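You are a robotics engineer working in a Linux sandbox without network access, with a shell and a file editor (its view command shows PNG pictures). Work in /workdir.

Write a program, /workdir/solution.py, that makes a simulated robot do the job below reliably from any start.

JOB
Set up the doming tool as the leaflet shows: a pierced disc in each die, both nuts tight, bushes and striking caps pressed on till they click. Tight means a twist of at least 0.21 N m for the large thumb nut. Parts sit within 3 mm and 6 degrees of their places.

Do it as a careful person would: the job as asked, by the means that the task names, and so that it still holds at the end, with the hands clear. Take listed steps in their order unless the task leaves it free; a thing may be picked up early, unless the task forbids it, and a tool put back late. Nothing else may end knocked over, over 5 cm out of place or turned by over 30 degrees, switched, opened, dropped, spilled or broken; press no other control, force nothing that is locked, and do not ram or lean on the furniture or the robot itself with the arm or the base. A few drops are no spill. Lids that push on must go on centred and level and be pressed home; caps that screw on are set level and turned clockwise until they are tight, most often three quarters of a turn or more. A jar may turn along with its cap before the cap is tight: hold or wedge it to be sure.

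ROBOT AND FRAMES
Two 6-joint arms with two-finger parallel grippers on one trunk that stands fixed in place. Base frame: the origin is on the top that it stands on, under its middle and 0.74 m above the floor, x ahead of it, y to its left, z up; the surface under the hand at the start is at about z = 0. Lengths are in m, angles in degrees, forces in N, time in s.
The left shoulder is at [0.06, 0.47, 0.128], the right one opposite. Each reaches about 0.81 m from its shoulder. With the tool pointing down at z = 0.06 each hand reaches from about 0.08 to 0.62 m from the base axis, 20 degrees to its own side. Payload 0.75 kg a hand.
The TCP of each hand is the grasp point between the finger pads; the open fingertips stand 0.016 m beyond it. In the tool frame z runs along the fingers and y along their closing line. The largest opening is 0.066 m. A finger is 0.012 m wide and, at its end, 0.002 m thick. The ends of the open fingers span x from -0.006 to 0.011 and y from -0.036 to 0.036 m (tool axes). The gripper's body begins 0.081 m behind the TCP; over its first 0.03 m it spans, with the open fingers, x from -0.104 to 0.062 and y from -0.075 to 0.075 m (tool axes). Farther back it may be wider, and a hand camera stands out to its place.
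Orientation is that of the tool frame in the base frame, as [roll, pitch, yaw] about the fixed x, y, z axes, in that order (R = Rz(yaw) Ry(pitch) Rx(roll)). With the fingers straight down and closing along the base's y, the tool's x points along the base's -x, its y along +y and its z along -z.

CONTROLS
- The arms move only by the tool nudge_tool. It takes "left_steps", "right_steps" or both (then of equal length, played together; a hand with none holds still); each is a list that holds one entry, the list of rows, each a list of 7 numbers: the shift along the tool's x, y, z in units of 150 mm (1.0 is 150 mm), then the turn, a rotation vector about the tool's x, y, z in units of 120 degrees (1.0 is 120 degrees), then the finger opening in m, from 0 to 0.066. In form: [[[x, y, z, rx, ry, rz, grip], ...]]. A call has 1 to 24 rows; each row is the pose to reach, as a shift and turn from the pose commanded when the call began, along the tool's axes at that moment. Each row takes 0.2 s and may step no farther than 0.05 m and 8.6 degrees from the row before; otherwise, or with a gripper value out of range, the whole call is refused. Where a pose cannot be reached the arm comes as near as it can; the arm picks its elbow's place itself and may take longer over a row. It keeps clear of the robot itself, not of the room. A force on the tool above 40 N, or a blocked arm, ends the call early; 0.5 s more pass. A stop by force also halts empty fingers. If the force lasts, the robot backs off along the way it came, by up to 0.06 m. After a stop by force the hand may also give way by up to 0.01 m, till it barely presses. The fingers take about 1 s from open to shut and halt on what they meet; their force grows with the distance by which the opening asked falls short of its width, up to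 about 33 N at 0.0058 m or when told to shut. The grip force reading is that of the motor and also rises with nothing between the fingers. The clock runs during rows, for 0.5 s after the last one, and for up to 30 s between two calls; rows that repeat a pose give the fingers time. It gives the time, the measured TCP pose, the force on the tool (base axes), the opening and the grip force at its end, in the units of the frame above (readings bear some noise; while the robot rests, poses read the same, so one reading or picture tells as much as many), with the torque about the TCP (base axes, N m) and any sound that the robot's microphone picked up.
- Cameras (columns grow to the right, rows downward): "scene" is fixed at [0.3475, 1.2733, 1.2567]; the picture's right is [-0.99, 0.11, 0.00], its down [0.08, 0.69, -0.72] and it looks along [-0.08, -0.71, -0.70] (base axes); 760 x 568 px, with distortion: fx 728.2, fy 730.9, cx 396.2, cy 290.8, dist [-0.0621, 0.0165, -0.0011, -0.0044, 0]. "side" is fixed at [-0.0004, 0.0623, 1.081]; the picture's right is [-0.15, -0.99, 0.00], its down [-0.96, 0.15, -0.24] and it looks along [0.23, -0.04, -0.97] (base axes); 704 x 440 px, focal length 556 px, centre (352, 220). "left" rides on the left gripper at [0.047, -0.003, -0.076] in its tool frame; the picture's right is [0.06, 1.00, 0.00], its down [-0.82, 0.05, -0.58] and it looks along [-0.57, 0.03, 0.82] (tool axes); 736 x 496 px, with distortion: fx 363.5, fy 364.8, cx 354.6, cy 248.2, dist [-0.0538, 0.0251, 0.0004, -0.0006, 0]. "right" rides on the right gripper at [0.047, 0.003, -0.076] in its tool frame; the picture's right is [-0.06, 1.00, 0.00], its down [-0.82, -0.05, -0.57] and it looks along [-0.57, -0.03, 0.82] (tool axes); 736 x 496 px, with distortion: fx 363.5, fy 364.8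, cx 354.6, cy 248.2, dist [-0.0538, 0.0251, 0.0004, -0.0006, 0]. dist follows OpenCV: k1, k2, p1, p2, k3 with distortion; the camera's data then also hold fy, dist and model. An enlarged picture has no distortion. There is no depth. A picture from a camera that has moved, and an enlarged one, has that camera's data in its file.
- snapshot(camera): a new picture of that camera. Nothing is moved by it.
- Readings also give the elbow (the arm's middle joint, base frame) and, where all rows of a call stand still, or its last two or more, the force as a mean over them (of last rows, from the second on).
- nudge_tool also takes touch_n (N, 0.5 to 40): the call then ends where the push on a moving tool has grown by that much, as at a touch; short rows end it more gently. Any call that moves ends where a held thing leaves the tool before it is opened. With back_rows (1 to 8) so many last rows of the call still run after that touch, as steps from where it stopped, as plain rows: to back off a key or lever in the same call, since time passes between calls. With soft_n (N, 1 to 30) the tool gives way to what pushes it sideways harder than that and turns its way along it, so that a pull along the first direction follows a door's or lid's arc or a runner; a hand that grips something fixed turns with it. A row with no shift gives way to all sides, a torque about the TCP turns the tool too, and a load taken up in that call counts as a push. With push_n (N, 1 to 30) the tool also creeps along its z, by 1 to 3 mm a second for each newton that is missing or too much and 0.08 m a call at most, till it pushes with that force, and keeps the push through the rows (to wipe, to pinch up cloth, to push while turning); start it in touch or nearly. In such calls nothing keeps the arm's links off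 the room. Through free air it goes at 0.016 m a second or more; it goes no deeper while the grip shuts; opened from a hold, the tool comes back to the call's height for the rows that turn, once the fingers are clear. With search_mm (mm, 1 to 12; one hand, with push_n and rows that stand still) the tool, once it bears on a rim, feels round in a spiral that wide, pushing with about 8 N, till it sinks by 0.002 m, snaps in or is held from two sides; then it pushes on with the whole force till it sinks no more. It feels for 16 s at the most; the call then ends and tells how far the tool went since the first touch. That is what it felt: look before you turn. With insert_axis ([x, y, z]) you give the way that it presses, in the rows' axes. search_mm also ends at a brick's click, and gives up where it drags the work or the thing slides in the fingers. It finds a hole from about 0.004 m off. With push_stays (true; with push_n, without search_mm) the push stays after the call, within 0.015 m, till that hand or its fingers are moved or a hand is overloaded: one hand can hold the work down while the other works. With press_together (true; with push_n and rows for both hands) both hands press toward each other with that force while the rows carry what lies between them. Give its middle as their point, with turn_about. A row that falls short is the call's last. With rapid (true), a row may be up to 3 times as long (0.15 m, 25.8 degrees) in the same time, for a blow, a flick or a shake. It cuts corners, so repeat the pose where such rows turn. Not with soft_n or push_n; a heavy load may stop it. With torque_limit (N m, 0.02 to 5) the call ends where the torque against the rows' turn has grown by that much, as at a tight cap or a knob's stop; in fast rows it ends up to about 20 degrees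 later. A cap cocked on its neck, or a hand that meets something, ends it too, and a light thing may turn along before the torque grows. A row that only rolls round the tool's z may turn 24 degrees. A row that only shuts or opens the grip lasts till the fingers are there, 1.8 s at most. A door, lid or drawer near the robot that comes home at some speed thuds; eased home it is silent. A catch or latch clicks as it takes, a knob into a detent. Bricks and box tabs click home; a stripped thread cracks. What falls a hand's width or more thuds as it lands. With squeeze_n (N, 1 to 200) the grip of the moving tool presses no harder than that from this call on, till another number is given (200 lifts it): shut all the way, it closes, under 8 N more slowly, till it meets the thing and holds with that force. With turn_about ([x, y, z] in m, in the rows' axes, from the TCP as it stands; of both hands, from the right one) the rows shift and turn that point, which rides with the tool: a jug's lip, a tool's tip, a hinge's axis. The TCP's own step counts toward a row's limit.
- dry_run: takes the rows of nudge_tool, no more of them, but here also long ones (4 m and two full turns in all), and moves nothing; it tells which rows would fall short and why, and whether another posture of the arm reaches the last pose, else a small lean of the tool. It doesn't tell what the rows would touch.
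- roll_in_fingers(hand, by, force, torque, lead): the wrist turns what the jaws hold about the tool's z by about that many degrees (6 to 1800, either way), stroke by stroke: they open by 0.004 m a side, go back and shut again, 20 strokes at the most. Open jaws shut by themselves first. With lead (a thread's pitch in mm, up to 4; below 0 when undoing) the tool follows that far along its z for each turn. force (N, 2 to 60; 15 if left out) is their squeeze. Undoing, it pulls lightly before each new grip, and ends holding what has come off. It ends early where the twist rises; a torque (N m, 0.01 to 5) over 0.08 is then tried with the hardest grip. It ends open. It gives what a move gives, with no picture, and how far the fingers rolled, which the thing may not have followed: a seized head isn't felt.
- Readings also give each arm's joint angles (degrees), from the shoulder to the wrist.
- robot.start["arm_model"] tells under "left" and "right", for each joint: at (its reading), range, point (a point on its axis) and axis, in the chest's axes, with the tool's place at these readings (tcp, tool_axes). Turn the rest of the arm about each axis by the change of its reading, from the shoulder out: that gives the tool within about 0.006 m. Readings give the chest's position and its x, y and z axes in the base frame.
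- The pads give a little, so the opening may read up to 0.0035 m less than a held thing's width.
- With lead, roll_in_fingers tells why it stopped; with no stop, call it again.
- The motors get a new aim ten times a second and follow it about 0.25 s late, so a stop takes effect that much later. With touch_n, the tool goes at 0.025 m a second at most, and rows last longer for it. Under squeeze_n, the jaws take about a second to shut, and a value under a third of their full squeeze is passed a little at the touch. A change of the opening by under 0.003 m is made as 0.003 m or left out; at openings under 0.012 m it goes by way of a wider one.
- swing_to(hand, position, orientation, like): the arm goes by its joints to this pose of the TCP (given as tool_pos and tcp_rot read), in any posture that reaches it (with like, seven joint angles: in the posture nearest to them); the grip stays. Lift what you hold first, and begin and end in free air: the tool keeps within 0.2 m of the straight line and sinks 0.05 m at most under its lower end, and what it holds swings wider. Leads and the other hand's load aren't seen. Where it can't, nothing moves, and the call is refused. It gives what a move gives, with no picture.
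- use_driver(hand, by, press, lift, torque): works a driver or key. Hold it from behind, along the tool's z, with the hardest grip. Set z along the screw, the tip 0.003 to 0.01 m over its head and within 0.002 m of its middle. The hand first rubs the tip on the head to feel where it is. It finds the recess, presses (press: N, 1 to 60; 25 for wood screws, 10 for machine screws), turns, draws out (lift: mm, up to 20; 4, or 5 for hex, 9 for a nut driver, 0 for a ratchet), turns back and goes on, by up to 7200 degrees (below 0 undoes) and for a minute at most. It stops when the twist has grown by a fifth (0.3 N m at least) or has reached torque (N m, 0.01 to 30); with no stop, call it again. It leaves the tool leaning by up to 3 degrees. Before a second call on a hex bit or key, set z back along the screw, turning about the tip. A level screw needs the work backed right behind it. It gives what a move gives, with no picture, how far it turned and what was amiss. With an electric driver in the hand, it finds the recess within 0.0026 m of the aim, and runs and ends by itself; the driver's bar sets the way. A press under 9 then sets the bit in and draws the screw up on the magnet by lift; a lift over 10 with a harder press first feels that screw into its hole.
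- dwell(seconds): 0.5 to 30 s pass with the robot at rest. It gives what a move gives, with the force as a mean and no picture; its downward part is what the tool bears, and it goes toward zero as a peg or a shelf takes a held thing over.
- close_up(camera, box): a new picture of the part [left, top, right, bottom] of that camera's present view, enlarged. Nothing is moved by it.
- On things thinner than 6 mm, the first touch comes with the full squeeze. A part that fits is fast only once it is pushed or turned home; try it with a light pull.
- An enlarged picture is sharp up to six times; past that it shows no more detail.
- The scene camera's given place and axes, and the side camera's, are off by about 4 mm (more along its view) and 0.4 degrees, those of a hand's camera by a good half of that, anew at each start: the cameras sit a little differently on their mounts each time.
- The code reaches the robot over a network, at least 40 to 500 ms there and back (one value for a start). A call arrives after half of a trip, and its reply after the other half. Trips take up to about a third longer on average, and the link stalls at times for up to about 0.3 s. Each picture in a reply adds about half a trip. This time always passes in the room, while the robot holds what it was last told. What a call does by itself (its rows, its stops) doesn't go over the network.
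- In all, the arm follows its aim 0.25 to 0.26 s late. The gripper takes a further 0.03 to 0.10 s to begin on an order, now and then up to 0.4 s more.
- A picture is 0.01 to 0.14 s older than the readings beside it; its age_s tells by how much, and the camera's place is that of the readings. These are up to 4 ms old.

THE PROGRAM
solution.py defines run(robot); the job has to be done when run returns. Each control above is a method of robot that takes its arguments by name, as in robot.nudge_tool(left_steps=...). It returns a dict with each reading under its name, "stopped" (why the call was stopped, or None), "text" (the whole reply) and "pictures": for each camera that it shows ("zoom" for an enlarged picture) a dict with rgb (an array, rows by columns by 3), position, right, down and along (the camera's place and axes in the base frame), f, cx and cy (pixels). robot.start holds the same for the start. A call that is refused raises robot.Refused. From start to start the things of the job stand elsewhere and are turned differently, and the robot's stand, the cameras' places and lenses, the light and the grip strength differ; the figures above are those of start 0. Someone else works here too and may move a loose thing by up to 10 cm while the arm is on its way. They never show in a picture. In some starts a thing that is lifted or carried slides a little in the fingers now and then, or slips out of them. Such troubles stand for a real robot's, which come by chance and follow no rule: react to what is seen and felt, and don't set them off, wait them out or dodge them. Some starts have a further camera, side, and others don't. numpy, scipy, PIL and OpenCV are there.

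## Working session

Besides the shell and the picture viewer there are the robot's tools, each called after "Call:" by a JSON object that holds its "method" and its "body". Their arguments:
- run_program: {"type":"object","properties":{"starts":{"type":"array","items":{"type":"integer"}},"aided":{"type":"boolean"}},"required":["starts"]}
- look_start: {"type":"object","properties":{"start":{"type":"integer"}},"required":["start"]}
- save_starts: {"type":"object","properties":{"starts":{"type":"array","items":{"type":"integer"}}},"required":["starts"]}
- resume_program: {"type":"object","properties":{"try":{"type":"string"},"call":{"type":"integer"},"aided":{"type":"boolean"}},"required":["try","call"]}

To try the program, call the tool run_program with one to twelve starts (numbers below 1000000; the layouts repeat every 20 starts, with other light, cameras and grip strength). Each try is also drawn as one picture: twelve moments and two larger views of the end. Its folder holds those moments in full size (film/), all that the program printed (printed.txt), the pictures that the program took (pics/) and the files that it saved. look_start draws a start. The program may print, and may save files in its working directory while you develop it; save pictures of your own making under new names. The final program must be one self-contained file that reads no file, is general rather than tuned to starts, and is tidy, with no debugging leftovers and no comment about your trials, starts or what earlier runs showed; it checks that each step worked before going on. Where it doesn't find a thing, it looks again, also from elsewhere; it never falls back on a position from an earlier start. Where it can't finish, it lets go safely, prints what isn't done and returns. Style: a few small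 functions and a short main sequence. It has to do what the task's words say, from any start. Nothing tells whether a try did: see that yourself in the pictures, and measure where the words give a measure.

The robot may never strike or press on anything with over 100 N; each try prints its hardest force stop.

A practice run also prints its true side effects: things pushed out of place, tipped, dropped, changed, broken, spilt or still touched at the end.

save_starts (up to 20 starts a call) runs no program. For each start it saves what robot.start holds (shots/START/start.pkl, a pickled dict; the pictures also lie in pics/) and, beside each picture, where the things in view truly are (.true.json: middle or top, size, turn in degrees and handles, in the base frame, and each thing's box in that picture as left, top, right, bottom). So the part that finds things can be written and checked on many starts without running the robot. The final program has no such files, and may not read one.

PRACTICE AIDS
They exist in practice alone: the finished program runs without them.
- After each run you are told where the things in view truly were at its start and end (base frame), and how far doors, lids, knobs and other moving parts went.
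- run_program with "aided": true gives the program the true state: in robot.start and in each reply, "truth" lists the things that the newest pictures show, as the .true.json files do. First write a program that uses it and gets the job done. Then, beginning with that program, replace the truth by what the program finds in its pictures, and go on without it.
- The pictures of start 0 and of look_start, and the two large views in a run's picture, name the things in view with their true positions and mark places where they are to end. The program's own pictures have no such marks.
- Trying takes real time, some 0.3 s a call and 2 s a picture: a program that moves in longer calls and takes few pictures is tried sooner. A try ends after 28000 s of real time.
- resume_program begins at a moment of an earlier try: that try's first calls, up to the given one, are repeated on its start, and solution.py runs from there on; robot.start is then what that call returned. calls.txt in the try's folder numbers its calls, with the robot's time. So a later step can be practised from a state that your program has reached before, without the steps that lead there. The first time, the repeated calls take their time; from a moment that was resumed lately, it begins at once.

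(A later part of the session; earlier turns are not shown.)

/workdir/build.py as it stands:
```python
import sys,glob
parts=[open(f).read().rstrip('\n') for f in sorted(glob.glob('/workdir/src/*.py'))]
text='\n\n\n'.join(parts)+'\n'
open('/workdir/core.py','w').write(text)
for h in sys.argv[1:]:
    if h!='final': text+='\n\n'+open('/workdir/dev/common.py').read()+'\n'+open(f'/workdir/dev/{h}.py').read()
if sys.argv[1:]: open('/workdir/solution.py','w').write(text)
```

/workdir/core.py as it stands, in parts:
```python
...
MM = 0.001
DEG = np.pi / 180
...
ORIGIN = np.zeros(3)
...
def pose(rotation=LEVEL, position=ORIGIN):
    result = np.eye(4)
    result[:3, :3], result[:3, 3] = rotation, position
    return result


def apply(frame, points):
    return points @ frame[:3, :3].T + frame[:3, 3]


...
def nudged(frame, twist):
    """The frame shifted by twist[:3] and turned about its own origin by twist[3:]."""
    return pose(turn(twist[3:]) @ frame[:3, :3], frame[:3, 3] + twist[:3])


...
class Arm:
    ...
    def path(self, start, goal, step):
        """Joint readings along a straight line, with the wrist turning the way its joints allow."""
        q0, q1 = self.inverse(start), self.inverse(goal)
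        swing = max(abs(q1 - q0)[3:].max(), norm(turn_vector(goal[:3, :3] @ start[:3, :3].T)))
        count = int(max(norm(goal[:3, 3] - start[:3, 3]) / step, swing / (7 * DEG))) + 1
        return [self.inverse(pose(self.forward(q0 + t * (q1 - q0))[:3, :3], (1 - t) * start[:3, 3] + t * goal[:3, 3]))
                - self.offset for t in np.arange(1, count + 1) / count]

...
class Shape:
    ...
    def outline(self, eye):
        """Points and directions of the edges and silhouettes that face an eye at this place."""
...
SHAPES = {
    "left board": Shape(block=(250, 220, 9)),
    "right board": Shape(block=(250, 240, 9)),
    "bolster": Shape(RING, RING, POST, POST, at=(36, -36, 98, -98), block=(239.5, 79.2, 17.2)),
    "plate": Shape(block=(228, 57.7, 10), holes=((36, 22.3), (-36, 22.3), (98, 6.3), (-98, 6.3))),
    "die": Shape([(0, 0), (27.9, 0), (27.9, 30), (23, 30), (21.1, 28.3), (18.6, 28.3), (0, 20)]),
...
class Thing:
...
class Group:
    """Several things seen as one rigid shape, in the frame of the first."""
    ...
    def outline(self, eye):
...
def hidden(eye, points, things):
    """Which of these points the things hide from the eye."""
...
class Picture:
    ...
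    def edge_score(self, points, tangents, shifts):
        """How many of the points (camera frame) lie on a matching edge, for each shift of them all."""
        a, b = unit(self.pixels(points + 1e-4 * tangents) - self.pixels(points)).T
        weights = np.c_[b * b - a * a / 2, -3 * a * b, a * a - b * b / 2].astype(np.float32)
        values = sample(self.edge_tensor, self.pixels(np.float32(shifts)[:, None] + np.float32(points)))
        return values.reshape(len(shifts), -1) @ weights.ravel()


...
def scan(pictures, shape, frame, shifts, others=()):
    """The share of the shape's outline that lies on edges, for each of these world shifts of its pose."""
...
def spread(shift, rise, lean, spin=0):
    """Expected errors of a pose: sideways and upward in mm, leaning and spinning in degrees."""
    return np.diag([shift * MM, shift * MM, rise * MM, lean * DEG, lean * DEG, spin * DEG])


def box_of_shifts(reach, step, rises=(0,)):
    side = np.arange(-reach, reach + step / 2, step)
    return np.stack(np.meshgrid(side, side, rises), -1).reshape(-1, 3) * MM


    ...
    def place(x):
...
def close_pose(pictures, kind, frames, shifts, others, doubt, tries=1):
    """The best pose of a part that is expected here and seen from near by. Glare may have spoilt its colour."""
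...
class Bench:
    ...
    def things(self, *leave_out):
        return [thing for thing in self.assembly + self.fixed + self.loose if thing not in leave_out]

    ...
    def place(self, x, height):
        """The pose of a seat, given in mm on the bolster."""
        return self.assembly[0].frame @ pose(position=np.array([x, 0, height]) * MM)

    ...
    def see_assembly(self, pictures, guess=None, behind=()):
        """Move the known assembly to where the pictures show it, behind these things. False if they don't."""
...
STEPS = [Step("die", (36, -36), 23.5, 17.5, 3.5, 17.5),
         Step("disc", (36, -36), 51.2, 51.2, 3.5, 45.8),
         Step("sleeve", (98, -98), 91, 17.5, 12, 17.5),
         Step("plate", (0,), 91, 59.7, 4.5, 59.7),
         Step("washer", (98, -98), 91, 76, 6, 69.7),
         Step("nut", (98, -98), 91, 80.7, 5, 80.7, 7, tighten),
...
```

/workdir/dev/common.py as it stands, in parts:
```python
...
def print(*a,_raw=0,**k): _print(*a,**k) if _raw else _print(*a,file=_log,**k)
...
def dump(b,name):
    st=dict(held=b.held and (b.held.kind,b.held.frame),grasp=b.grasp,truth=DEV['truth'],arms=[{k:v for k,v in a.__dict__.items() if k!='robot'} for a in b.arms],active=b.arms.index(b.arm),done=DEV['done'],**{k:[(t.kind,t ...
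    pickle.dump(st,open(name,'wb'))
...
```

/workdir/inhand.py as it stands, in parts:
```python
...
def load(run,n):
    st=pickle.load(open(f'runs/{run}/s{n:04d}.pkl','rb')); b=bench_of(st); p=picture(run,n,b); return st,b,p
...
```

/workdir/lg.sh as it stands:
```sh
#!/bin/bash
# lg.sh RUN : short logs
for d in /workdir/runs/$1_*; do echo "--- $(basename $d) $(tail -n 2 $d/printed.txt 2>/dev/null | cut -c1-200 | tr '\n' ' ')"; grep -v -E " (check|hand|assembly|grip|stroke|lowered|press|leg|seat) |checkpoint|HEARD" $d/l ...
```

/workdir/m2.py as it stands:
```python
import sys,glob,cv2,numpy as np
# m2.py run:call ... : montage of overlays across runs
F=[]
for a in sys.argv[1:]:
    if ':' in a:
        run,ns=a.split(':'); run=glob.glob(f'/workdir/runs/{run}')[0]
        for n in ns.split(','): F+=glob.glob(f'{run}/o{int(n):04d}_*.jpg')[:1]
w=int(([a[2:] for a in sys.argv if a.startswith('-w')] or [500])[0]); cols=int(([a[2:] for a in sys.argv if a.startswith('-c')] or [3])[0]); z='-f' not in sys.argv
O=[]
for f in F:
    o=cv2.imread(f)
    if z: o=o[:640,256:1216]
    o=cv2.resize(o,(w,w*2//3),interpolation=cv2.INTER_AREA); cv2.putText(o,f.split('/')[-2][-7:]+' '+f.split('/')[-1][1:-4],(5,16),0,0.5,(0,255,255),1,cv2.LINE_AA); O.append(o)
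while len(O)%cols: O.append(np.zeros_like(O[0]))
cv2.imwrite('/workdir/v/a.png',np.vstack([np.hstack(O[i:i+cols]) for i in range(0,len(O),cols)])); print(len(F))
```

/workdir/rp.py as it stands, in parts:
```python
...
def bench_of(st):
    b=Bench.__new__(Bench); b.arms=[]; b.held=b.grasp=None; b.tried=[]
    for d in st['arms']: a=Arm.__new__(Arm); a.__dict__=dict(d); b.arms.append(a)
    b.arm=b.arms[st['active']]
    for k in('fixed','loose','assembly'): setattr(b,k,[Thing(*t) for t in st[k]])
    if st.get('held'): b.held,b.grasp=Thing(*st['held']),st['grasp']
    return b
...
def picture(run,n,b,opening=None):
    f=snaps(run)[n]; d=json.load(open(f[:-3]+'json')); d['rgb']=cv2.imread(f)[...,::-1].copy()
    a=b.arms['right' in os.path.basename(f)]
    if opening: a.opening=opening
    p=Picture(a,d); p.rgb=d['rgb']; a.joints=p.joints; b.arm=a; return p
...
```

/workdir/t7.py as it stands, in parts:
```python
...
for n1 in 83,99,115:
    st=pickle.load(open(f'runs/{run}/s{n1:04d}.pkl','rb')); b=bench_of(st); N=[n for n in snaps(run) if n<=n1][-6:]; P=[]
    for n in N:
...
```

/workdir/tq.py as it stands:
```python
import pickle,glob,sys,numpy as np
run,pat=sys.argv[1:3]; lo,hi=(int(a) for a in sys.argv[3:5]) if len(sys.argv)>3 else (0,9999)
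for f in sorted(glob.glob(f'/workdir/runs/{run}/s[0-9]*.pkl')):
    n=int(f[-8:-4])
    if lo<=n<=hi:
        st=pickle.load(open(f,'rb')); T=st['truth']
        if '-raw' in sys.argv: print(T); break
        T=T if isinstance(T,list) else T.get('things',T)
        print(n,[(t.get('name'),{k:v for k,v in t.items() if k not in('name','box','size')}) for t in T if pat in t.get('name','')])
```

Call:
{"method": "run_program", "body": {"starts": [62,65,68,70], "aided": true}}

```text
start 62: the program ran to its end; ended at 1868 s after 924 calls; force stops 0; side effects: none; picture: runs/045_start62/film.png
truly, at the start (base frame, m): die bolster middle [0.274, -0.098, 0.046], turned 40.0 degrees; guide plate middle [0.33, -0.446, 0.026], turned -5.0 degrees; cup die middle [0.423, 0.229, 0.024], turned -87.0 degrees; pierced disc middle [0.342, 0.247, 0.024], turned -87.0 degrees; post sleeve middle [0.281, 0.186, 0.03], turned 84.0 degrees; thick washer middle [0.276, 0.253, 0.021], turned -87.0 degrees; doming punch middle [0.431, -0.284, 0.044], turned -95.0 degrees; cup die middle [0.436, 0.11, 0.024], turned -123.0 degrees; pierced disc middle [0.346, 0.172, 0.024], turned -87.0 degrees; post sleeve middle [0.308, 0.087, 0.03], turned -120.0 degrees; thick washer middle [0.283, 0.138, 0.021], turned -87.0 degrees; doming punch middle [0.424, -0.368, 0.044], turned -95.0 degrees; large thumb nut middle [0.237, 0.211, 0.017], turned -87.0 degrees; guide bush middle [0.344, -0.276, 0.02], turned -95.0 degrees; striking cap middle [0.259, -0.269, 0.019], turned -95.0 degrees; large thumb nut middle [0.226, 0.106, 0.017], turned -54.0 degrees
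truly, at the end (base frame, m): die bolster middle [0.274, -0.098, 0.046], turned 40.0 degrees; guide plate middle [0.274, -0.098, 0.065], turned 40.0 degrees; cup die middle [0.302, -0.075, 0.033], turned 134.0 degrees; pierced disc middle [0.301, -0.075, 0.046], turned -91.0 degrees; post sleeve middle [0.198, -0.16, 0.039], turned 46.0 degrees; thick washer middle [0.35, -0.035, 0.072], turned -112.0 degrees; doming punch middle [0.247, -0.121, 0.082], turned -84.0 degrees; cup die middle [0.247, -0.121, 0.033], turned -174.0 degrees; pierced disc middle [0.248, -0.121, 0.046], turned -135.0 degrees; post sleeve middle [0.35, -0.035, 0.039], turned -127.0 degrees; thick washer middle [0.199, -0.161, 0.072], turned -92.0 degrees; doming punch middle [0.301, -0.074, 0.082], turned -85.0 degrees; large thumb nut middle [0.35, -0.035, 0.081], turned -154.0 degrees; guide bush middle [0.302, -0.075, 0.071], turned -67.0 degrees; striking cap middle [0.247, -0.121, 0.118], turned -85.0 degrees; large thumb nut middle [0.199, -0.16, 0.081], turned -151.0 degrees

start 65: the program ran to its end; ended at 1743 s after 948 calls; force stops 0; side effects: none; picture: runs/045_start65/film.png
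truly, at the start (base frame, m): die bolster middle [0.229, 0.028, 0.046], turned 7.0 degrees; guide plate middle [0.28, -0.317, 0.026], turned -1.0 degrees; cup die middle [0.38, 0.382, 0.024], turned -90.0 degrees; pierced disc middle [0.3, 0.405, 0.024], turned -90.0 degrees; post sleeve middle [0.3, 0.252, 0.03], turned -90.0 degrees; thick washer middle [0.235, 0.415, 0.021], turned -90.0 degrees; doming punch middle [0.379, -0.081, 0.035], turned -111.0 degrees; cup die middle [0.38, 0.278, 0.024], turned -90.0 degrees; pierced disc middle [0.3, 0.33, 0.024], turned -90.0 degrees; post sleeve middle [0.31, 0.201, 0.021], turned 47.0 degrees; thick washer middle [0.235, 0.3, 0.021], turned -90.0 degrees; doming punch middle [0.37, -0.234, 0.044], turned -91.0 degrees; large thumb nut middle [0.199, 0.231, 0.017], turned -4.0 degrees; guide bush middle [0.313, -0.16, 0.02], turned -178.0 degrees; striking cap middle [0.208, -0.166, 0.019], turned -148.0 degrees; large thumb nut middle [0.221, 0.341, 0.017], turned -94.0 degrees
truly, at the end (base frame, m): die bolster middle [0.229, 0.028, 0.046], turned 7.0 degrees; guide plate middle [0.228, 0.028, 0.065], turned 7.0 degrees; cup die middle [0.193, 0.025, 0.033], turned -65.0 degrees; pierced disc middle [0.193, 0.024, 0.046], turned -132.0 degrees; post sleeve middle [0.326, 0.04, 0.039], turned -88.0 degrees; thick washer middle [0.131, 0.018, 0.072], turned -101.0 degrees; doming punch middle [0.193, 0.024, 0.082], turned -88.0 degrees; cup die middle [0.264, 0.032, 0.033], turned -69.0 degrees; pierced disc middle [0.264, 0.033, 0.046], turned -128.0 degrees; post sleeve middle [0.131, 0.017, 0.039], turned 33.0 degrees; thick washer middle [0.327, 0.041, 0.072], turned -104.0 degrees; doming punch middle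 [0.265, 0.033, 0.082], turned -144.0 degrees; large thumb nut middle [0.326, 0.04, 0.081], turned -1.0 degrees; guide bush middle [0.193, 0.024, 0.071], turned -156.0 degrees; striking cap middle [0.193, 0.024, 0.118], turned -126.0 degrees; large thumb nut middle [0.132, 0.017, 0.081], turned -113.0 degrees

start 68: the program ran to its end; ended at 3280 s after 1503 calls; force stops 0; side effects: none; picture: runs/045_start68/film.png
truly, at the start (base frame, m): die bolster middle [0.322, -0.038, 0.046], turned -13.0 degrees; guide plate middle [0.345, -0.405, 0.026], turned 0.0 degrees; cup die middle [0.437, 0.258, 0.024], turned -40.0 degrees; pierced disc middle [0.35, 0.305, 0.024], turned -90.0 degrees; post sleeve middle [0.289, 0.124, 0.03], turned 135.0 degrees; thick washer middle [0.285, 0.315, 0.021], turned -90.0 degrees; doming punch middle [0.432, -0.143, 0.018], turned -177.0 degrees; cup die middle [0.43, 0.178, 0.024], turned -90.0 degrees; pierced disc middle [0.35, 0.23, 0.024], turned -90.0 degrees; post sleeve middle [0.278, 0.275, 0.03], turned -109.0 degrees; thick washer middle [0.285, 0.2, 0.021], turned -90.0 degrees; doming punch middle [0.433, -0.32, 0.044], turned -90.0 degrees; large thumb nut middle [0.224, 0.147, 0.017], turned -52.0 degrees; guide bush middle [0.345, -0.185, 0.016], turned -93.0 degrees; striking cap middle [0.246, -0.242, 0.019], turned -25.0 degrees; large thumb nut middle [0.372, 0.108, 0.009], turned 15.0 degrees
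truly, at the end (base frame, m): die bolster middle [0.322, -0.039, 0.046], turned -14.0 degrees; guide plate middle [0.322, -0.039, 0.065], turned -14.0 degrees; cup die middle [0.357, -0.047, 0.033], turned -38.0 degrees; pierced disc middle [0.287, -0.029, 0.046], turned -57.0 degrees; post sleeve middle [0.227, -0.016, 0.039], turned 136.0 degrees; thick washer middle [0.226, -0.015, 0.072], turned -131.0 degrees; doming punch middle [0.501, -0.126, 0.018], turned -13.0 degrees; cup die middle [0.287, -0.029, 0.033], turned -88.0 degrees; pierced disc middle [0.357, -0.047, 0.046], turned -103.0 degrees; post sleeve middle [0.417, -0.062, 0.039], turned -49.0 degrees; thick washer middle [0.418, -0.062, 0.072], turned 57.0 degrees; doming punch middle [0.287, -0.029, 0.082], turned -89.0 degrees; large thumb nut middle [0.227, -0.015, 0.081], turned -75.0 degrees; guide bush middle [0.357, -0.047, 0.071], turned -150.0 degrees; striking cap middle [0.287, -0.029, 0.118], turned -9.0 degrees; large thumb nut middle [0.417, -0.062, 0.081], turned -37.0 degrees

start 70: the program ran to its end; ended at 2019 s after 1017 calls; force stops 0; side effects: none; picture: runs/045_start70/film.png
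truly, at the start (base frame, m): die bolster middle [0.3, -0.14, 0.046], turned -90.0 degrees; guide plate middle [0.345, -0.505, 0.026], turned 0.0 degrees; cup die middle [0.433, 0.154, 0.024], turned 95.0 degrees; pierced disc middle [0.35, 0.205, 0.024], turned -90.0 degrees; post sleeve middle [0.287, 0.143, 0.03], turned -177.0 degrees; thick washer middle [0.285, 0.215, 0.021], turned -90.0 degrees; doming punch middle [0.433, -0.335, 0.044], turned -90.0 degrees; cup die middle [0.421, 0.038, 0.024], turned 153.0 degrees; pierced disc middle [0.35, 0.13, 0.024], turned -90.0 degrees; post sleeve middle [0.262, 0.029, 0.03], turned 156.0 degrees; thick washer middle [0.285, 0.1, 0.021], turned -90.0 degrees; doming punch middle [0.433, -0.42, 0.044], turned -90.0 degrees; large thumb nut middle [0.224, 0.201, 0.017], turned -5.0 degrees; guide bush middle [0.312, -0.349, 0.02], turned -13.0 degrees; striking cap middle [0.221, -0.286, 0.015], turned -150.0 degrees; large thumb nut middle [0.243, 0.08, 0.017], turned -90.0 degrees
truly, at the end (base frame, m): die bolster middle [0.3, -0.14, 0.046], turned -90.0 degrees; guide plate middle [0.3, -0.14, 0.065], turned 90.0 degrees; cup die middle [0.299, -0.176, 0.033], turned 69.0 degrees; pierced disc middle [0.3, -0.176, 0.046], turned 60.0 degrees; post sleeve middle [0.3, -0.238, 0.039], turned -154.0 degrees; thick washer middle [0.301, -0.042, 0.072], turned -108.0 degrees; doming punch middle [0.299, -0.104, 0.082], turned -90.0 degrees; cup die middle [0.3, -0.104, 0.033], turned 169.0 degrees; pierced disc middle [0.3, -0.104, 0.046], turned -105.0 degrees; post sleeve middle [0.3, -0.042, 0.039], turned 143.0 degrees; thick washer middle [0.3, -0.239, 0.072], turned 93.0 degrees; doming punch middle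 [0.299, -0.176, 0.082], turned -105.0 degrees; large thumb nut middle [0.3, -0.238, 0.081], turned -49.0 degrees; guide bush middle [0.3, -0.104, 0.071], turned 18.0 degrees; striking cap middle [0.299, -0.176, 0.118], turned -166.0 degrees; large thumb nut middle [0.3, -0.042, 0.081], turned -146.0 degrees
```

```bash
cd /workdir && ./lg.sh 045 150 | grep -v -E "VIEWS|found MISS" | head -60; grep -n "punch" runs/044_start48/log.txt | cut -c1-170 | sed -n 1,30p; grep "punch\|pun\[" runs/045_start68/log.txt | cut -c1-200 | sed -n 2,30p
```

```text
--- 045_start62 
   34   73s l  found
DONE
snaps 4 lowerings 17 stagings 0 slid 0
--- 045_start65 
   35   68s l  found
DONE
snaps 4 lowerings 18 stagings 0 slid 1
--- 045_start68 
   35   74s l  found
   STOP 848 nudge_tool stopped in row 6 (right hand): the held thing left the tool; the comma [0.3891, -0.1268, 0.1693] [0.6, 0.6, 0.5] [43.3, 17.8, 0
punch: stopped in row 6 (right hand): the held thing left the tool; the commanded pose is now the measured one
  872 1775s r  found
cap: it doesn't sit in its seat
cap: no part was found that the fingers can take
cap: no part was found that the fingers can take
cap: no part was found that the fingers can take
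cap: no part was found that the fingers can take
GAVE UP dev call limit
snaps 3 lowerings 19 stagings 1 slid 1
--- 045_start70 
   34   72s l  found
   STOP 723 nudge_tool stopped in row 5 (right hand): the held thing left the tool; the comma [0.3751, -0.4262, 0.0656] [0.7, 0.8, 0.8] [6.8, 1.0, 0.0
bush: stopped in row 5 (right hand): the held thing left the tool; the commanded pose is now the measured one
  747 1528s r  found
DONE
snaps 4 lowerings 20 stagings 2 slid 3
219:  598 1061s r  leg punch [437.1 -321.2 45.8] lean 0 tool 0 pitch 0 cost 0.0 
220:  601 1068s r punch check [-1.3 -0.0 -0.1][-0.4 0.5 -0.0] 1.50
221:  605 1075s r punch grip open 35.3 [1.5 3.8 55.9]
222:  609 1082s r punch hand [-0.0 -0.7 -0.4][0.6 -0.0 -0.0] 1.37 1.37 
224:  611 1084s r punch hand [0.3 0.1 -0.3][0.0 0.1 -0.0] 1.38 1.38 
228:  623 1102s r punch seat [-0.4 0.2 0.8][0.3 0.3 -0.0] 1.46
229:== checkpoint 623 punch 13:47:59
230:  623 1102s r  leg punch [435.1 -141.6 17.4] lean 89 tool 11 pitch 80 cost 10.0 STAGE [147.5 43.4 18.0][-0.2 1.0 0.0]
231:  626 1111s r punch check [-2.0 -0.6 1.1][-2.0 -0.0 -1.7] 1.56
232:  630 1118s r punch grip open 35.3 [-2.9 49.6 7.0]
233:  634 1126s r punch hand [-0.6 0.2 -0.0][-0.0 -0.5 -0.2] 1.44 1.43 
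234:  636 1128s r punch hand [-0.1 0.0 -0.0][-0.0 0.1 -0.0] 1.46 1.46 
236:  642 1136s r punch check [-0.6 -0.1 0.2][-1.1 -0.2 -0.4] 1.53
237:  642 1136s l  leg punch [139.7 79.9 17.5] lean 91 tool 44 pitch 50 cost 6.8 
238:  647 1153s l punch check [0.7 -0.4 -0.7][0.7 0.2 0.0] 1.35
239:  650 1159s l punch grip open 35.3 [-8.1 50.0 7.0]
240:  655 1170s l punch hand [-2.0 0.5 -0.9][-0.1 -0.4 -0.1] 1.42 1.42 
242:  657 1173s l punch hand [-0.2 0.0 -0.3][0.0 0.0 0.0] 1.41 1.41 
245:  666 1186s l punch hand [0.7 0.0 -0.1][0.0 0.1 0.0] 1.35 1.38 
247:  668 1188s l punch hand [-0.4 0.1 0.1][0.0 -0.2 0.0] 1.40 1.39 
251:  679 1204s l punch seat [1.1 0.7 0.3][0.9 -0.4 0.0] 1.42
252:== checkpoint 679 punch 13:50:05
VIEWS empty punch 36 801 804
  804 1632s r  leg punch [437.3 -319.7 45.8] lean 0 tool 0 pitch 0 cost 0.0 
  807 1642s r punch check [-1.0 -1.0 -0.4][-0.4 0.8 0.0] 1.50
  811 1649s r punch grip open 35.3 [1.6 3.0 54.9]
  815 1656s r punch hand [-1.3 -0.1 0.3][-0.3 0.9 0.0] 0.97 1.03 
  817 1658s r punch hand [0.4 -0.0 0.6][-0.3 0.4 0.0] 1.06 1.07 
  827 1674s r punch seat [-0.4 0.3 1.0][0.5 0.2 -0.0] 1.49
VIEWS full punch 36 830 833
== checkpoint 833 punch 14:59:32
VIEWS empty punch -36 836 839
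  839 1702s r  leg punch [435.3 -140.5 16.9] lean 90 tool 10 pitch 80 cost 10.0 STAGE [147.5 43.4 18.0][-0.2 1.0 0.0]
  842 1711s r punch check [-1.0 -0.4 0.3][-0.3 -0.0 -1.7] 1.63
  846 1718s r punch grip open 35.3 [-3.8 50.4 6.4]
punch: stopped in row 6 (right hand): the held thing left the tool; the commanded pose is now the measured one
  872 1775s r punch seat [0.1 1.0 0.2][1.8 -0.1 -0.1] 0.82
VIEWS full punch -36 875 878
== checkpoint 878 punch 15:00:38
```

```bash
cd /workdir && ls runs/045_start68/film; python3 -c "
import cv2,glob
f=sorted(glob.glob('runs/045_start68/film/*'))[-1]; print(f)
o=cv2.imread('runs/045_start68/film.png'); print(o.shape); cv2.imwrite('v/a.png',o[o.shape[0]//2:])"; python3 tq.py 045_start68 punch 842 872 | cut -c1-250 | head -4; cat shots/8/pics/000_scene.true.json 2>/dev/null | python3 -c "
import json,sys
d=json.load(sys.stdin); d=d if isinstance(d,list) else d['things']
for t in d: print({k:v for k,v in t.items() if k!='box'})" | cut -c1-200 | tail -8
```

```text
00_0s.png
01_56s.png
02_180s.png
03_283s.png
04_555s.png
05_851s.png
06_1171s.png
07_1440s.png
08_1912s.png
09_2353s.png
10_3046s.png
11_3280s.png
runs/045_start68/film/11_3280s.png
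(1000, 1280, 3)
842 [('doming punch', {'centre': [0.432, -0.143, 0.018], 'yaw': -177.0, 'tilt': 90, 'foot_top_z': [-0.006, 0.042]}), ('doming punch', {'centre': [0.287, -0.03, 0.082], 'yaw': -89.0, 'tilt': 1, 'foot_top_z': [0.046, 0.117]})]
855 [('doming punch', {'centre': [0.501, -0.126, 0.018], 'yaw': -13.0, 'tilt': 90, 'foot_top_z': [-0.007, 0.043]}), ('doming punch', {'centre': [0.287, -0.029, 0.082], 'yaw': -89.0, 'tilt': 1, 'foot_top_z': [0.046, 0.117]})]
857 [('doming punch', {'centre': [0.501, -0.126, 0.018], 'yaw': -13.0, 'tilt': 90, 'foot_top_z': [-0.007, 0.043]}), ('doming punch', {'centre': [0.287, -0.029, 0.082], 'yaw': -89.0, 'tilt': 1, 'foot_top_z': [0.046, 0.117]})]
859 [('doming punch', {'centre': [0.501, -0.126, 0.018], 'yaw': -13.0, 'tilt': 90, 'foot_top_z': [-0.007, 0.043]}), ('doming punch', {'centre': [0.287, -0.029, 0.082], 'yaw': -89.0, 'tilt': 1, 'foot_top_z': [0.046, 0.117]})]
{'name': 'pierced disc', 'centre': [0.35, 0.23, 0.024], 'size': [0.041, 0.041, 0.001], 'yaw': -90.0, 'tilt': 0, 'foot_top_z': [0.023, 0.024]}
{'name': 'post sleeve', 'centre': [0.278, 0.275, 0.03], 'size': [0.023, 0.024, 0.042], 'yaw': -109.0, 'tilt': 0, 'foot_top_z': [0.009, 0.051]}
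{'name': 'thick washer', 'centre': [0.285, 0.2, 0.021], 'size': [0.023, 0.024, 0.004], 'yaw': -90.0, 'tilt': 0, 'foot_top_z': [0.019, 0.023]}
{'name': 'doming punch', 'centre': [0.433, -0.32, 0.044], 'size': [0.036, 0.036, 0.07], 'yaw': -90.0, 'tilt': 0, 'foot_top_z': [0.009, 0.079]}
{'name': 'large thumb nut', 'centre': [0.224, 0.147, 0.017], 'size': [0.029, 0.029, 0.015], 'yaw': -52.0, 'tilt': 0, 'foot_top_z': [0.009, 0.024]}
{'name': 'guide bush', 'centre': [0.345, -0.185, 0.016], 'size': [0.051, 0.051, 0.022], 'yaw': -93.0, 'tilt': 16, 'foot_top_z': [-0.002, 0.034]}
{'name': 'striking cap', 'centre': [0.246, -0.242, 0.019], 'size': [0.038, 0.038, 0.019], 'yaw': -25.0, 'tilt': 0, 'foot_top_z': [0.009, 0.028]}
{'name': 'large thumb nut', 'centre': [0.372, 0.108, 0.009], 'size': [0.029, 0.029, 0.015], 'yaw': 15.0, 'tilt': 19, 'foot_top_z': [-0.002, 0.021]}
```

View /workdir/v/a.png

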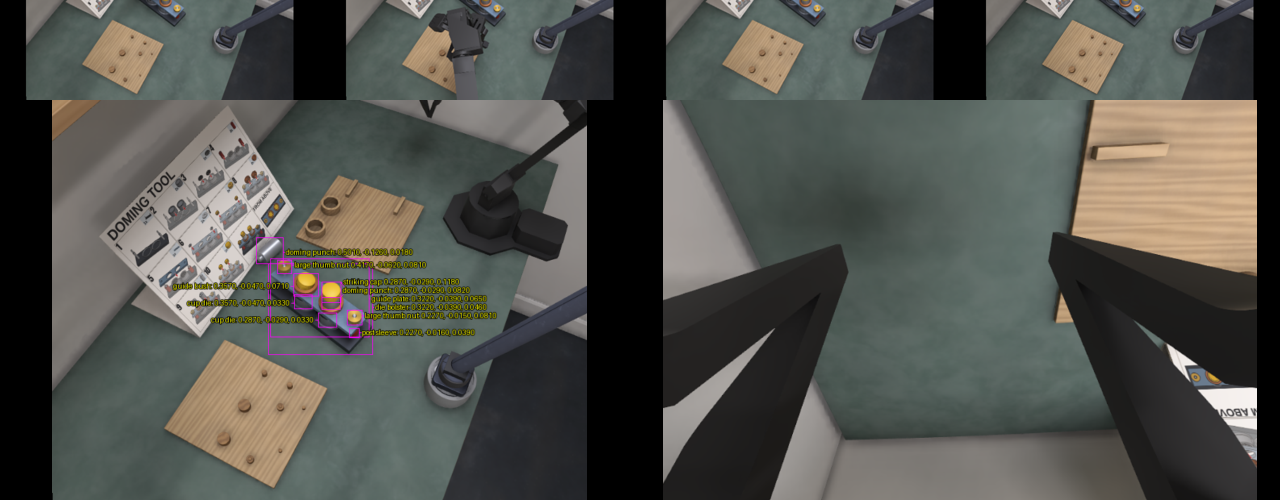

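```bash
cd /workdir && python3 m2.py 045_start68:855,857,859,861,863,865,866 -c3 -w620 -f
```

```text
4
```

View /workdir/v/a.png

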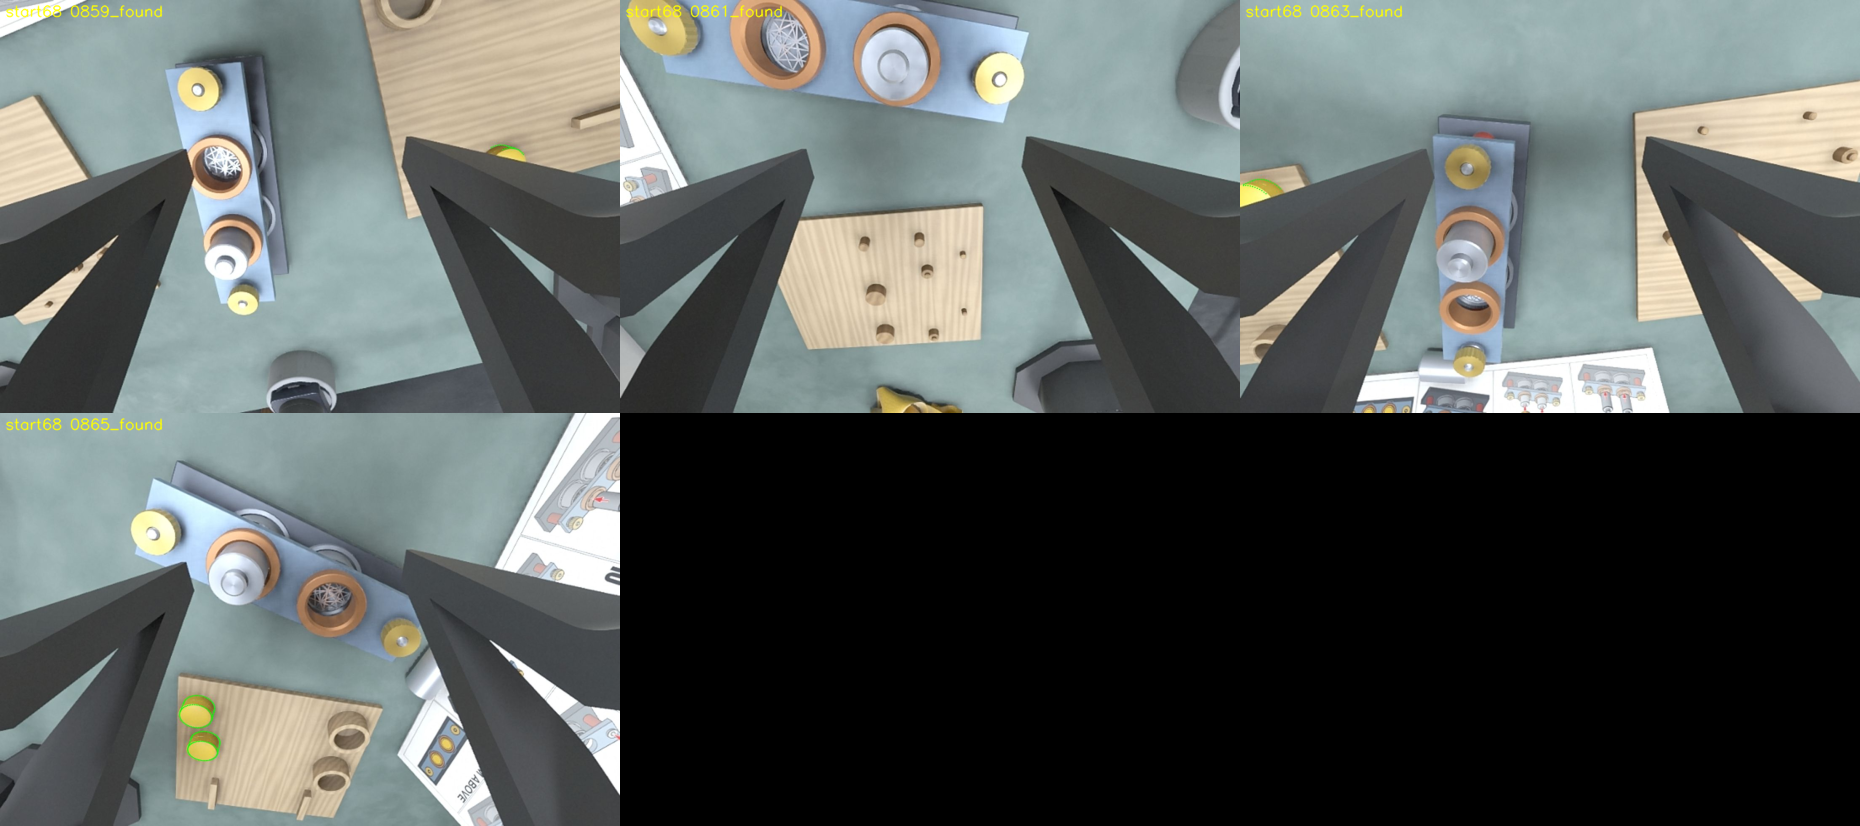

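```bash
cd /workdir && python3 build.py && cat > t20.py <<'EOF'
from rp import *
import sys
from multiprocessing import Pool
STEP={s.kind:s for s in STEPS}
def bared(bench,pictures,part):
    group=Group(bench.assembly); frame=bench.assembly[0].frame; total=count=0
    for p in pictures:
        P,T=p.outline(group,frame,bench.loose)
        h=hidden(p.camera[:3,3],apply(frame,P),[part])
        if h.any():
            seen=inv(p.camera)@frame
            total+=p.edge_score(apply(seen,P[h]),T[h]@seen[:3,:3].T,ORIGIN[None])[0]; count+=h.sum()
    return total/(count+20),count
def one(a):
    run,tag,kind,x,n0,n1=a
    b=bench_of(pickle.load(open(f'runs/{run}/s{n1:04d}.pkl','rb'))); step=STEP[kind]
    P=[picture(run,n,b,0.066) for n in (n0,n1)]
    if tag=='full': b.assembly.pop()
    seat=b.place(x,step.seat)
    b.see_assembly(P,behind=[Thing(kind,seat)])
    frames=[b.place(x,step.seat-share*step.travel) for share in np.linspace(0,1,1+int(step.travel))]
    seen=close_pose(P,kind,frames,box_of_shifts(3,1),b.things(),spread(1,1,1.5,1))
    ask=close_pose(P,kind,[nudged(seat@pose(position=SHAPES[kind].middle),np.r_[ORIGIN,lean*DEG/MM])@pose(position=-SHAPES[kind].middle) for lean in box_of_shifts(24,12)],box_of_shifts(9,3,np.arange(0,step.entry-step.seat+3,3)),b.things(),spread(3,3,5,2),5)
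    own=scan(P,seen.shape,seen.frame,ORIGIN[None],b.things())[0]
    return kind,tag,run[-2:],x,seen.score,seen.edges,ask.score,own,*bared(b,P,seen),bared(b,P,ask)[0]
import core; core.note=lambda *a:None
J=[(os.path.basename(d),*l.split()[1:3],*map(int,l.split()[3:])) for d in sorted(glob.glob('runs/045_*')) for l in open(d+'/log.txt') if l.startswith('VIEWS')]
with Pool(2) as p: R=p.map(one,J)
pickle.dump(R,open('t20.pkl','wb'))
for s in STEPS:
  for tag in('empty','full'):
    r=np.array([q[4:] for q in R if q[:2]==(s.kind,tag)])
    print('%-6s %-5s'%(s.kind,tag),'  '.join('%s %.2f-%.2f'%(n,r[:,i].min(),r[:,i].max()) for i,n in enumerate('score edges askew own bared n bared_ask'.split())))
EOF
time OMP_NUM_THREADS=1 python3 t20.py
```

```text
die    empty score 0.47-0.57  edges 0.50-0.73  askew 0.50-0.67  own 0.27-0.33  bared 0.47-0.71  n 240.00-279.00  bared_ask 0.44-0.73
die    full  score 1.00-1.26  edges 1.00-1.26  askew 0.89-1.26  own 0.46-0.61  bared 0.24-0.34  n 216.00-257.00  bared_ask 0.24-0.35
disc   empty score 0.17-0.23  edges 0.70-0.86  askew 0.21-0.23  own 0.15-0.23  bared 0.00-0.33  n 0.00-11.00  bared_ask 0.20-0.53
disc   full  score 1.27-1.67  edges 1.08-1.61  askew 1.01-1.73  own 0.49-0.61  bared 0.00-0.00  n 0.00-0.00  bared_ask 0.00-0.50
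sleeve empty score 0.16-0.36  edges 0.22-0.48  askew 0.15-0.38  own 0.09-0.22  bared 0.50-0.69  n 42.00-79.00  bared_ask 0.32-0.61
sleeve full  score 1.06-1.21  edges 1.06-1.21  askew 1.07-1.20  own 0.75-0.80  bared 0.24-0.33  n 63.00-78.00  bared_ask 0.22-0.34
plate  empty score 0.27-0.38  edges 0.36-0.51  askew 0.34-0.44  own 0.19-0.29  bared 0.70-0.78  n 1269.00-1496.00  bared_ask 0.65-0.76
plate  full  score 1.01-1.36  edges 1.01-1.36  askew 1.03-1.36  own 0.66-0.78  bared 0.13-0.18  n 1198.00-1490.00  bared_ask 0.13-0.18
washer empty score 0.24-0.35  edges 0.31-0.47  askew 0.28-0.41  own 0.18-0.26  bared 0.37-0.55  n 49.00-67.00  bared_ask 0.38-0.56
washer full  score 0.81-1.21  edges 1.02-1.21  askew 0.94-1.15  own 0.64-0.72  bared 0.20-0.34  n 60.00-67.00  bared_ask 0.21-0.34
nut    empty score 0.27-0.39  edges 0.36-0.52  askew 0.23-0.37  own 0.23-0.31  bared 0.53-0.65  n 165.00-214.00  bared_ask 0.55-0.63
nut    full  score 0.96-1.28  edges 0.96-1.28  askew 0.75-0.86  own 0.77-0.83  bared 0.22-0.30  n 196.00-218.00  bared_ask 0.26-0.39
bush   empty score 0.35-0.45  edges 0.47-0.60  askew 0.34-0.43  own 0.30-0.37  bared 0.45-0.72  n 369.00-429.00  bared_ask 0.47-0.70
bush   full  score 0.99-1.16  edges 0.99-1.16  askew 0.97-1.15  own 0.67-0.77  bared 0.21-0.30  n 368.00-389.00  bared_ask 0.21-0.31
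punch  empty score 0.68-0.89  edges 0.77-0.89  askew 0.73-0.99  own 0.37-0.42  bared 0.67-0.72  n 503.00-530.00  bared_ask 0.68-0.73
punch  full  score 0.81-1.54  edges 0.81-1.54  askew 0.86-1.54  own 0.40-0.73  bared 0.15-0.69  n 503.00-525.00  bared_ask 0.15-0.70
cap    empty score 0.34-0.39  edges 0.45-0.52  askew 0.44-0.50  own 0.26-0.36  bared 0.35-0.71  n 262.00-328.00  bared_ask 0.50-0.78
cap    full  score 1.05-1.30  edges 1.05-1.30  askew 0.94-1.30  own 0.74-0.79  bared 0.15-0.30  n 275.00-317.00  bared_ask 0.23-0.29
real	0m47.675s
user	1m30.679s
sys	0m1.235s
```

```bash
cd /workdir && cat > t21.py <<'EOF'
import glob,re,sys,numpy as np
for d in sorted(sum([glob.glob('runs/'+p) for p in sys.argv[1:]],[])):
    L=open(d+'/log.txt').read().split('\n'); out=[]
    for i,l in enumerate(L):
        if 'disc seat' in l and 'lowered' in L[i-2]:
            v=re.findall(r'\[([-\d. ]+)\]',L[i-2]); s=re.findall(r'\[([-\d. ]+)\]',l)
            e=np.array(v[-1].split(),float); o=np.array(s[0].split(),float)
            out.append('%s end %.1f z %.1f -> seat %.1f'%(l.split()[2],np.hypot(*e[:2]),e[2],np.hypot(*o[:2])))
    print(d[5:],' | '.join(out))
EOF
python3 t21.py '04[2-5]_*'; sed -n '/^9[1-9] /p' runs/044_start52/moves.txt
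```

```text
042_start39 
043_start20 l end 0.3 z -0.7 -> seat 0.2 | l end 0.3 z -0.5 -> seat 0.9
043_start21 l end 1.1 z -0.5 -> seat 0.5 | l end 0.4 z 1.1 -> seat 0.2
043_start35 l end 0.9 z 0.2 -> seat 0.9 | l end 1.3 z 0.1 -> seat 0.8
043_start38 l end 1.9 z -0.2 -> seat 0.8 | l end 1.1 z -1.2 -> seat 0.3
043_start39 l end 0.8 z -1.0 -> seat 1.1 | l end 0.7 z -1.3 -> seat 0.3
043_start55 l end 0.9 z 0.1 -> seat 0.5 | l end 0.9 z -0.4 -> seat 0.4
043_start58 l end 0.8 z -0.2 -> seat 0.4 | l end 1.8 z -0.9 -> seat 2.5
043_start59 l end 0.9 z -0.9 -> seat 0.1 | l end 0.6 z -0.4 -> seat 0.3
044_start42 l end 0.6 z -0.2 -> seat 0.2 | l end 0.7 z -0.1 -> seat 0.8
044_start43 l end 0.7 z 0.2 -> seat 1.0 | l end 0.2 z -0.6 -> seat 0.4
044_start44 l end 0.6 z 0.1 -> seat 0.5 | l end 1.0 z -0.2 -> seat 0.5
044_start45 l end 0.1 z -0.6 -> seat 0.6 | l end 1.1 z -0.6 -> seat 0.8
044_start46 l end 1.1 z -0.2 -> seat 0.3 | l end 1.8 z 0.1 -> seat 0.6
044_start47 l end 2.0 z 0.3 -> seat 0.4 | l end 1.3 z -0.9 -> seat 0.8
044_start48 l end 0.7 z -0.5 -> seat 0.4 | l end 0.6 z -0.1 -> seat 0.9
044_start49 l end 0.1 z -0.9 -> seat 0.3 | l end 0.6 z -0.3 -> seat 0.5
044_start50 l end 0.8 z -0.2 -> seat 0.3 | l end 2.5 z 0.8 -> seat 3.9
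044_start51 l end 0.5 z -0.2 -> seat 1.1 | l end 0.5 z 0.1 -> seat 0.4
044_start52 l end 2.2 z -0.6 -> seat 2.8 | l end 1.0 z -1.4 -> seat 2.0
044_start53 r end 1.3 z -0.2 -> seat 0.5 | l end 0.9 z 0.7 -> seat 0.8
045_start62 l end 1.3 z -0.3 -> seat 0.8 | l end 1.9 z 0.8 -> seat 0.8
045_start65 l end 0.7 z 0.2 -> seat 0.7 | l end 1.0 z 0.8 -> seat 0.7
045_start68 l end 1.2 z -0.2 -> seat 0.9 | l end 0.6 z -0.5 -> seat 0.7
045_start70 l end 0.6 z -0.2 -> seat 0.6 | l end 0.4 z 2.1 -> seat 0.3
91 3 [0.2377, -0.0553, 0.0686] [178.8, -1.2, -133.3] [1.4, -5.8, 2.8] [70.8, 46.1, 0.0, 48.7, 1.6, 85.7, 117.3] 0.0406
93 2 [0.2366, -0.0536, 0.0652] [178.3, -1.1, -133.5] [-1.1, 3.2, 0.6] [70.7, 46.0, 0.0, 49.4, 1.8, 85.6, 117.0] 0.0406
94 2 [0.2357, -0.0545, 0.0656] [178.4, -1.4, -133.5] [-5.2, 13.2, -1.0] [70.7, 46.0, 0.0, 49.3, 2.1, 85.4, 117.0] 0.0406
95 2 [0.2371, -0.0558, 0.0667] [178.9, -1.4, -133.5] [-4.4, 12.7, -1.1] [70.7, 46.1, 0.0, 49.1, 1.9, 85.1, 117.0] 0.0406
96 2 [0.2377, -0.0573, 0.0642] [179.3, -1.7, -133.5] [2.0, -6.4, 4.1] [70.7, 46.1, 0.0, 49.6, 1.8, 84.2, 117.0] 0.0403
97 2 [0.2377, -0.0572, 0.0642] [179.3, -1.7, -133.5] [-6.0, 14.4, -1.3] [70.7, 46.1, 0.0, 49.6, 1.8, 84.2, 117.0] 0.0406
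98 1 [0.239, -0.0582, 0.0645] [179.7, -1.8, -133.5] [1.9, -7.0, 1.1] [70.7, 46.0, 0.0, 49.6, 1.8, 83.9, 117.0] 0.0525
99 4 [0.2377, -0.0593, 0.1124] [179.9, -2.3, -133.5] [-5.2, 15.4, -3.9] [70.7, 45.5, 0.0, 41.5, 2.1, 92.1, 117.2] 0.0525
```

```bash
cd /workdir && for f in runs/0[34]*/log.txt; do grep -H -E "STOP.*left the tool|slipped out" $f | while read l; do n=$(echo $l | awk '{print $3}'); echo "$(echo $l | cut -c6-17) $(echo $l | sed -E 's/.*stopped in (row [0-9]+).*comma[n]? (\[[^]]*\]).*/\1 \2/' | cut -c1-60) <- $(awk -v n=$n '$1+0>0 && $1<n {l=$0} END{print l}' $f | cut -c1-40) n=$n"; done; done; ls -d runs/0[34]*/ | wc -l; grep -l "^DONE" runs/0[34]*/log.txt | wc -l
```

```text
030_start13/ runs/030_start13/log.txt: STOP 125 nudge_tool stopped in row <-  118  239s r bolster assembly [0.1 0.3 - n=125
032_start1/l row 4 [0.4124, 0.0841, 0.1435] <-   42  104s l die grip open 55.5 [1.1 -0. n=44
035_start4/l row 5 [0.3503, -0.5054, 0.0645] <-  213  373s r plate grip open 57.7 [4.0 - n=214
035_start6/l row 4 [0.4116, -0.364, 0.192] <-  770 1451s r punch grip open 35.3 [2.3 2 n=772
040_start35/ runs/040_start35/log.txt:nut: it has slipped out <-  532  834s l nut check [-2.4 0.7 1.2][-0 n=has
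040_start39/ row 3 [0.4004, -0.0238, 0.0878] <-  304  497s l bolster assembly [-0.4 -0.7 n=311
040_start39/ row 2 [0.398, -0.0245, 0.0887] <-  391  665s l bolster assembly [-0.2 -0.4 n=402
044_start42/ row 5 [0.3813, 0.2027, 0.137] <-    42   99s l die grip open 55.1 [2.3 -4 n=44
044_start47/ row 4 [0.4281, 0.1485, 0.1457] <-    43   95s l die grip open 55.0 [1.9 -2 n=45
044_start47/ row 4 [0.3928, 0.3192, 0.1433] <-    75  149s l die grip open 55.4 [1.7 -2 n=77
044_start51/ row 5 [0.4375, -0.3666, 0.0974] <-   611 1018s r punch grip open 35.3 [1.4  n=612
045_start68/ row 6 [0.3891, -0.1268, 0.1693] <-   846 1718s r punch grip open 35.3 [-3.8 n=848
045_start70/ row 5 [0.3751, -0.4262, 0.0656] <-   722 1476s r bush grip open 52.3 [2.3 0 n=723
57
44
```

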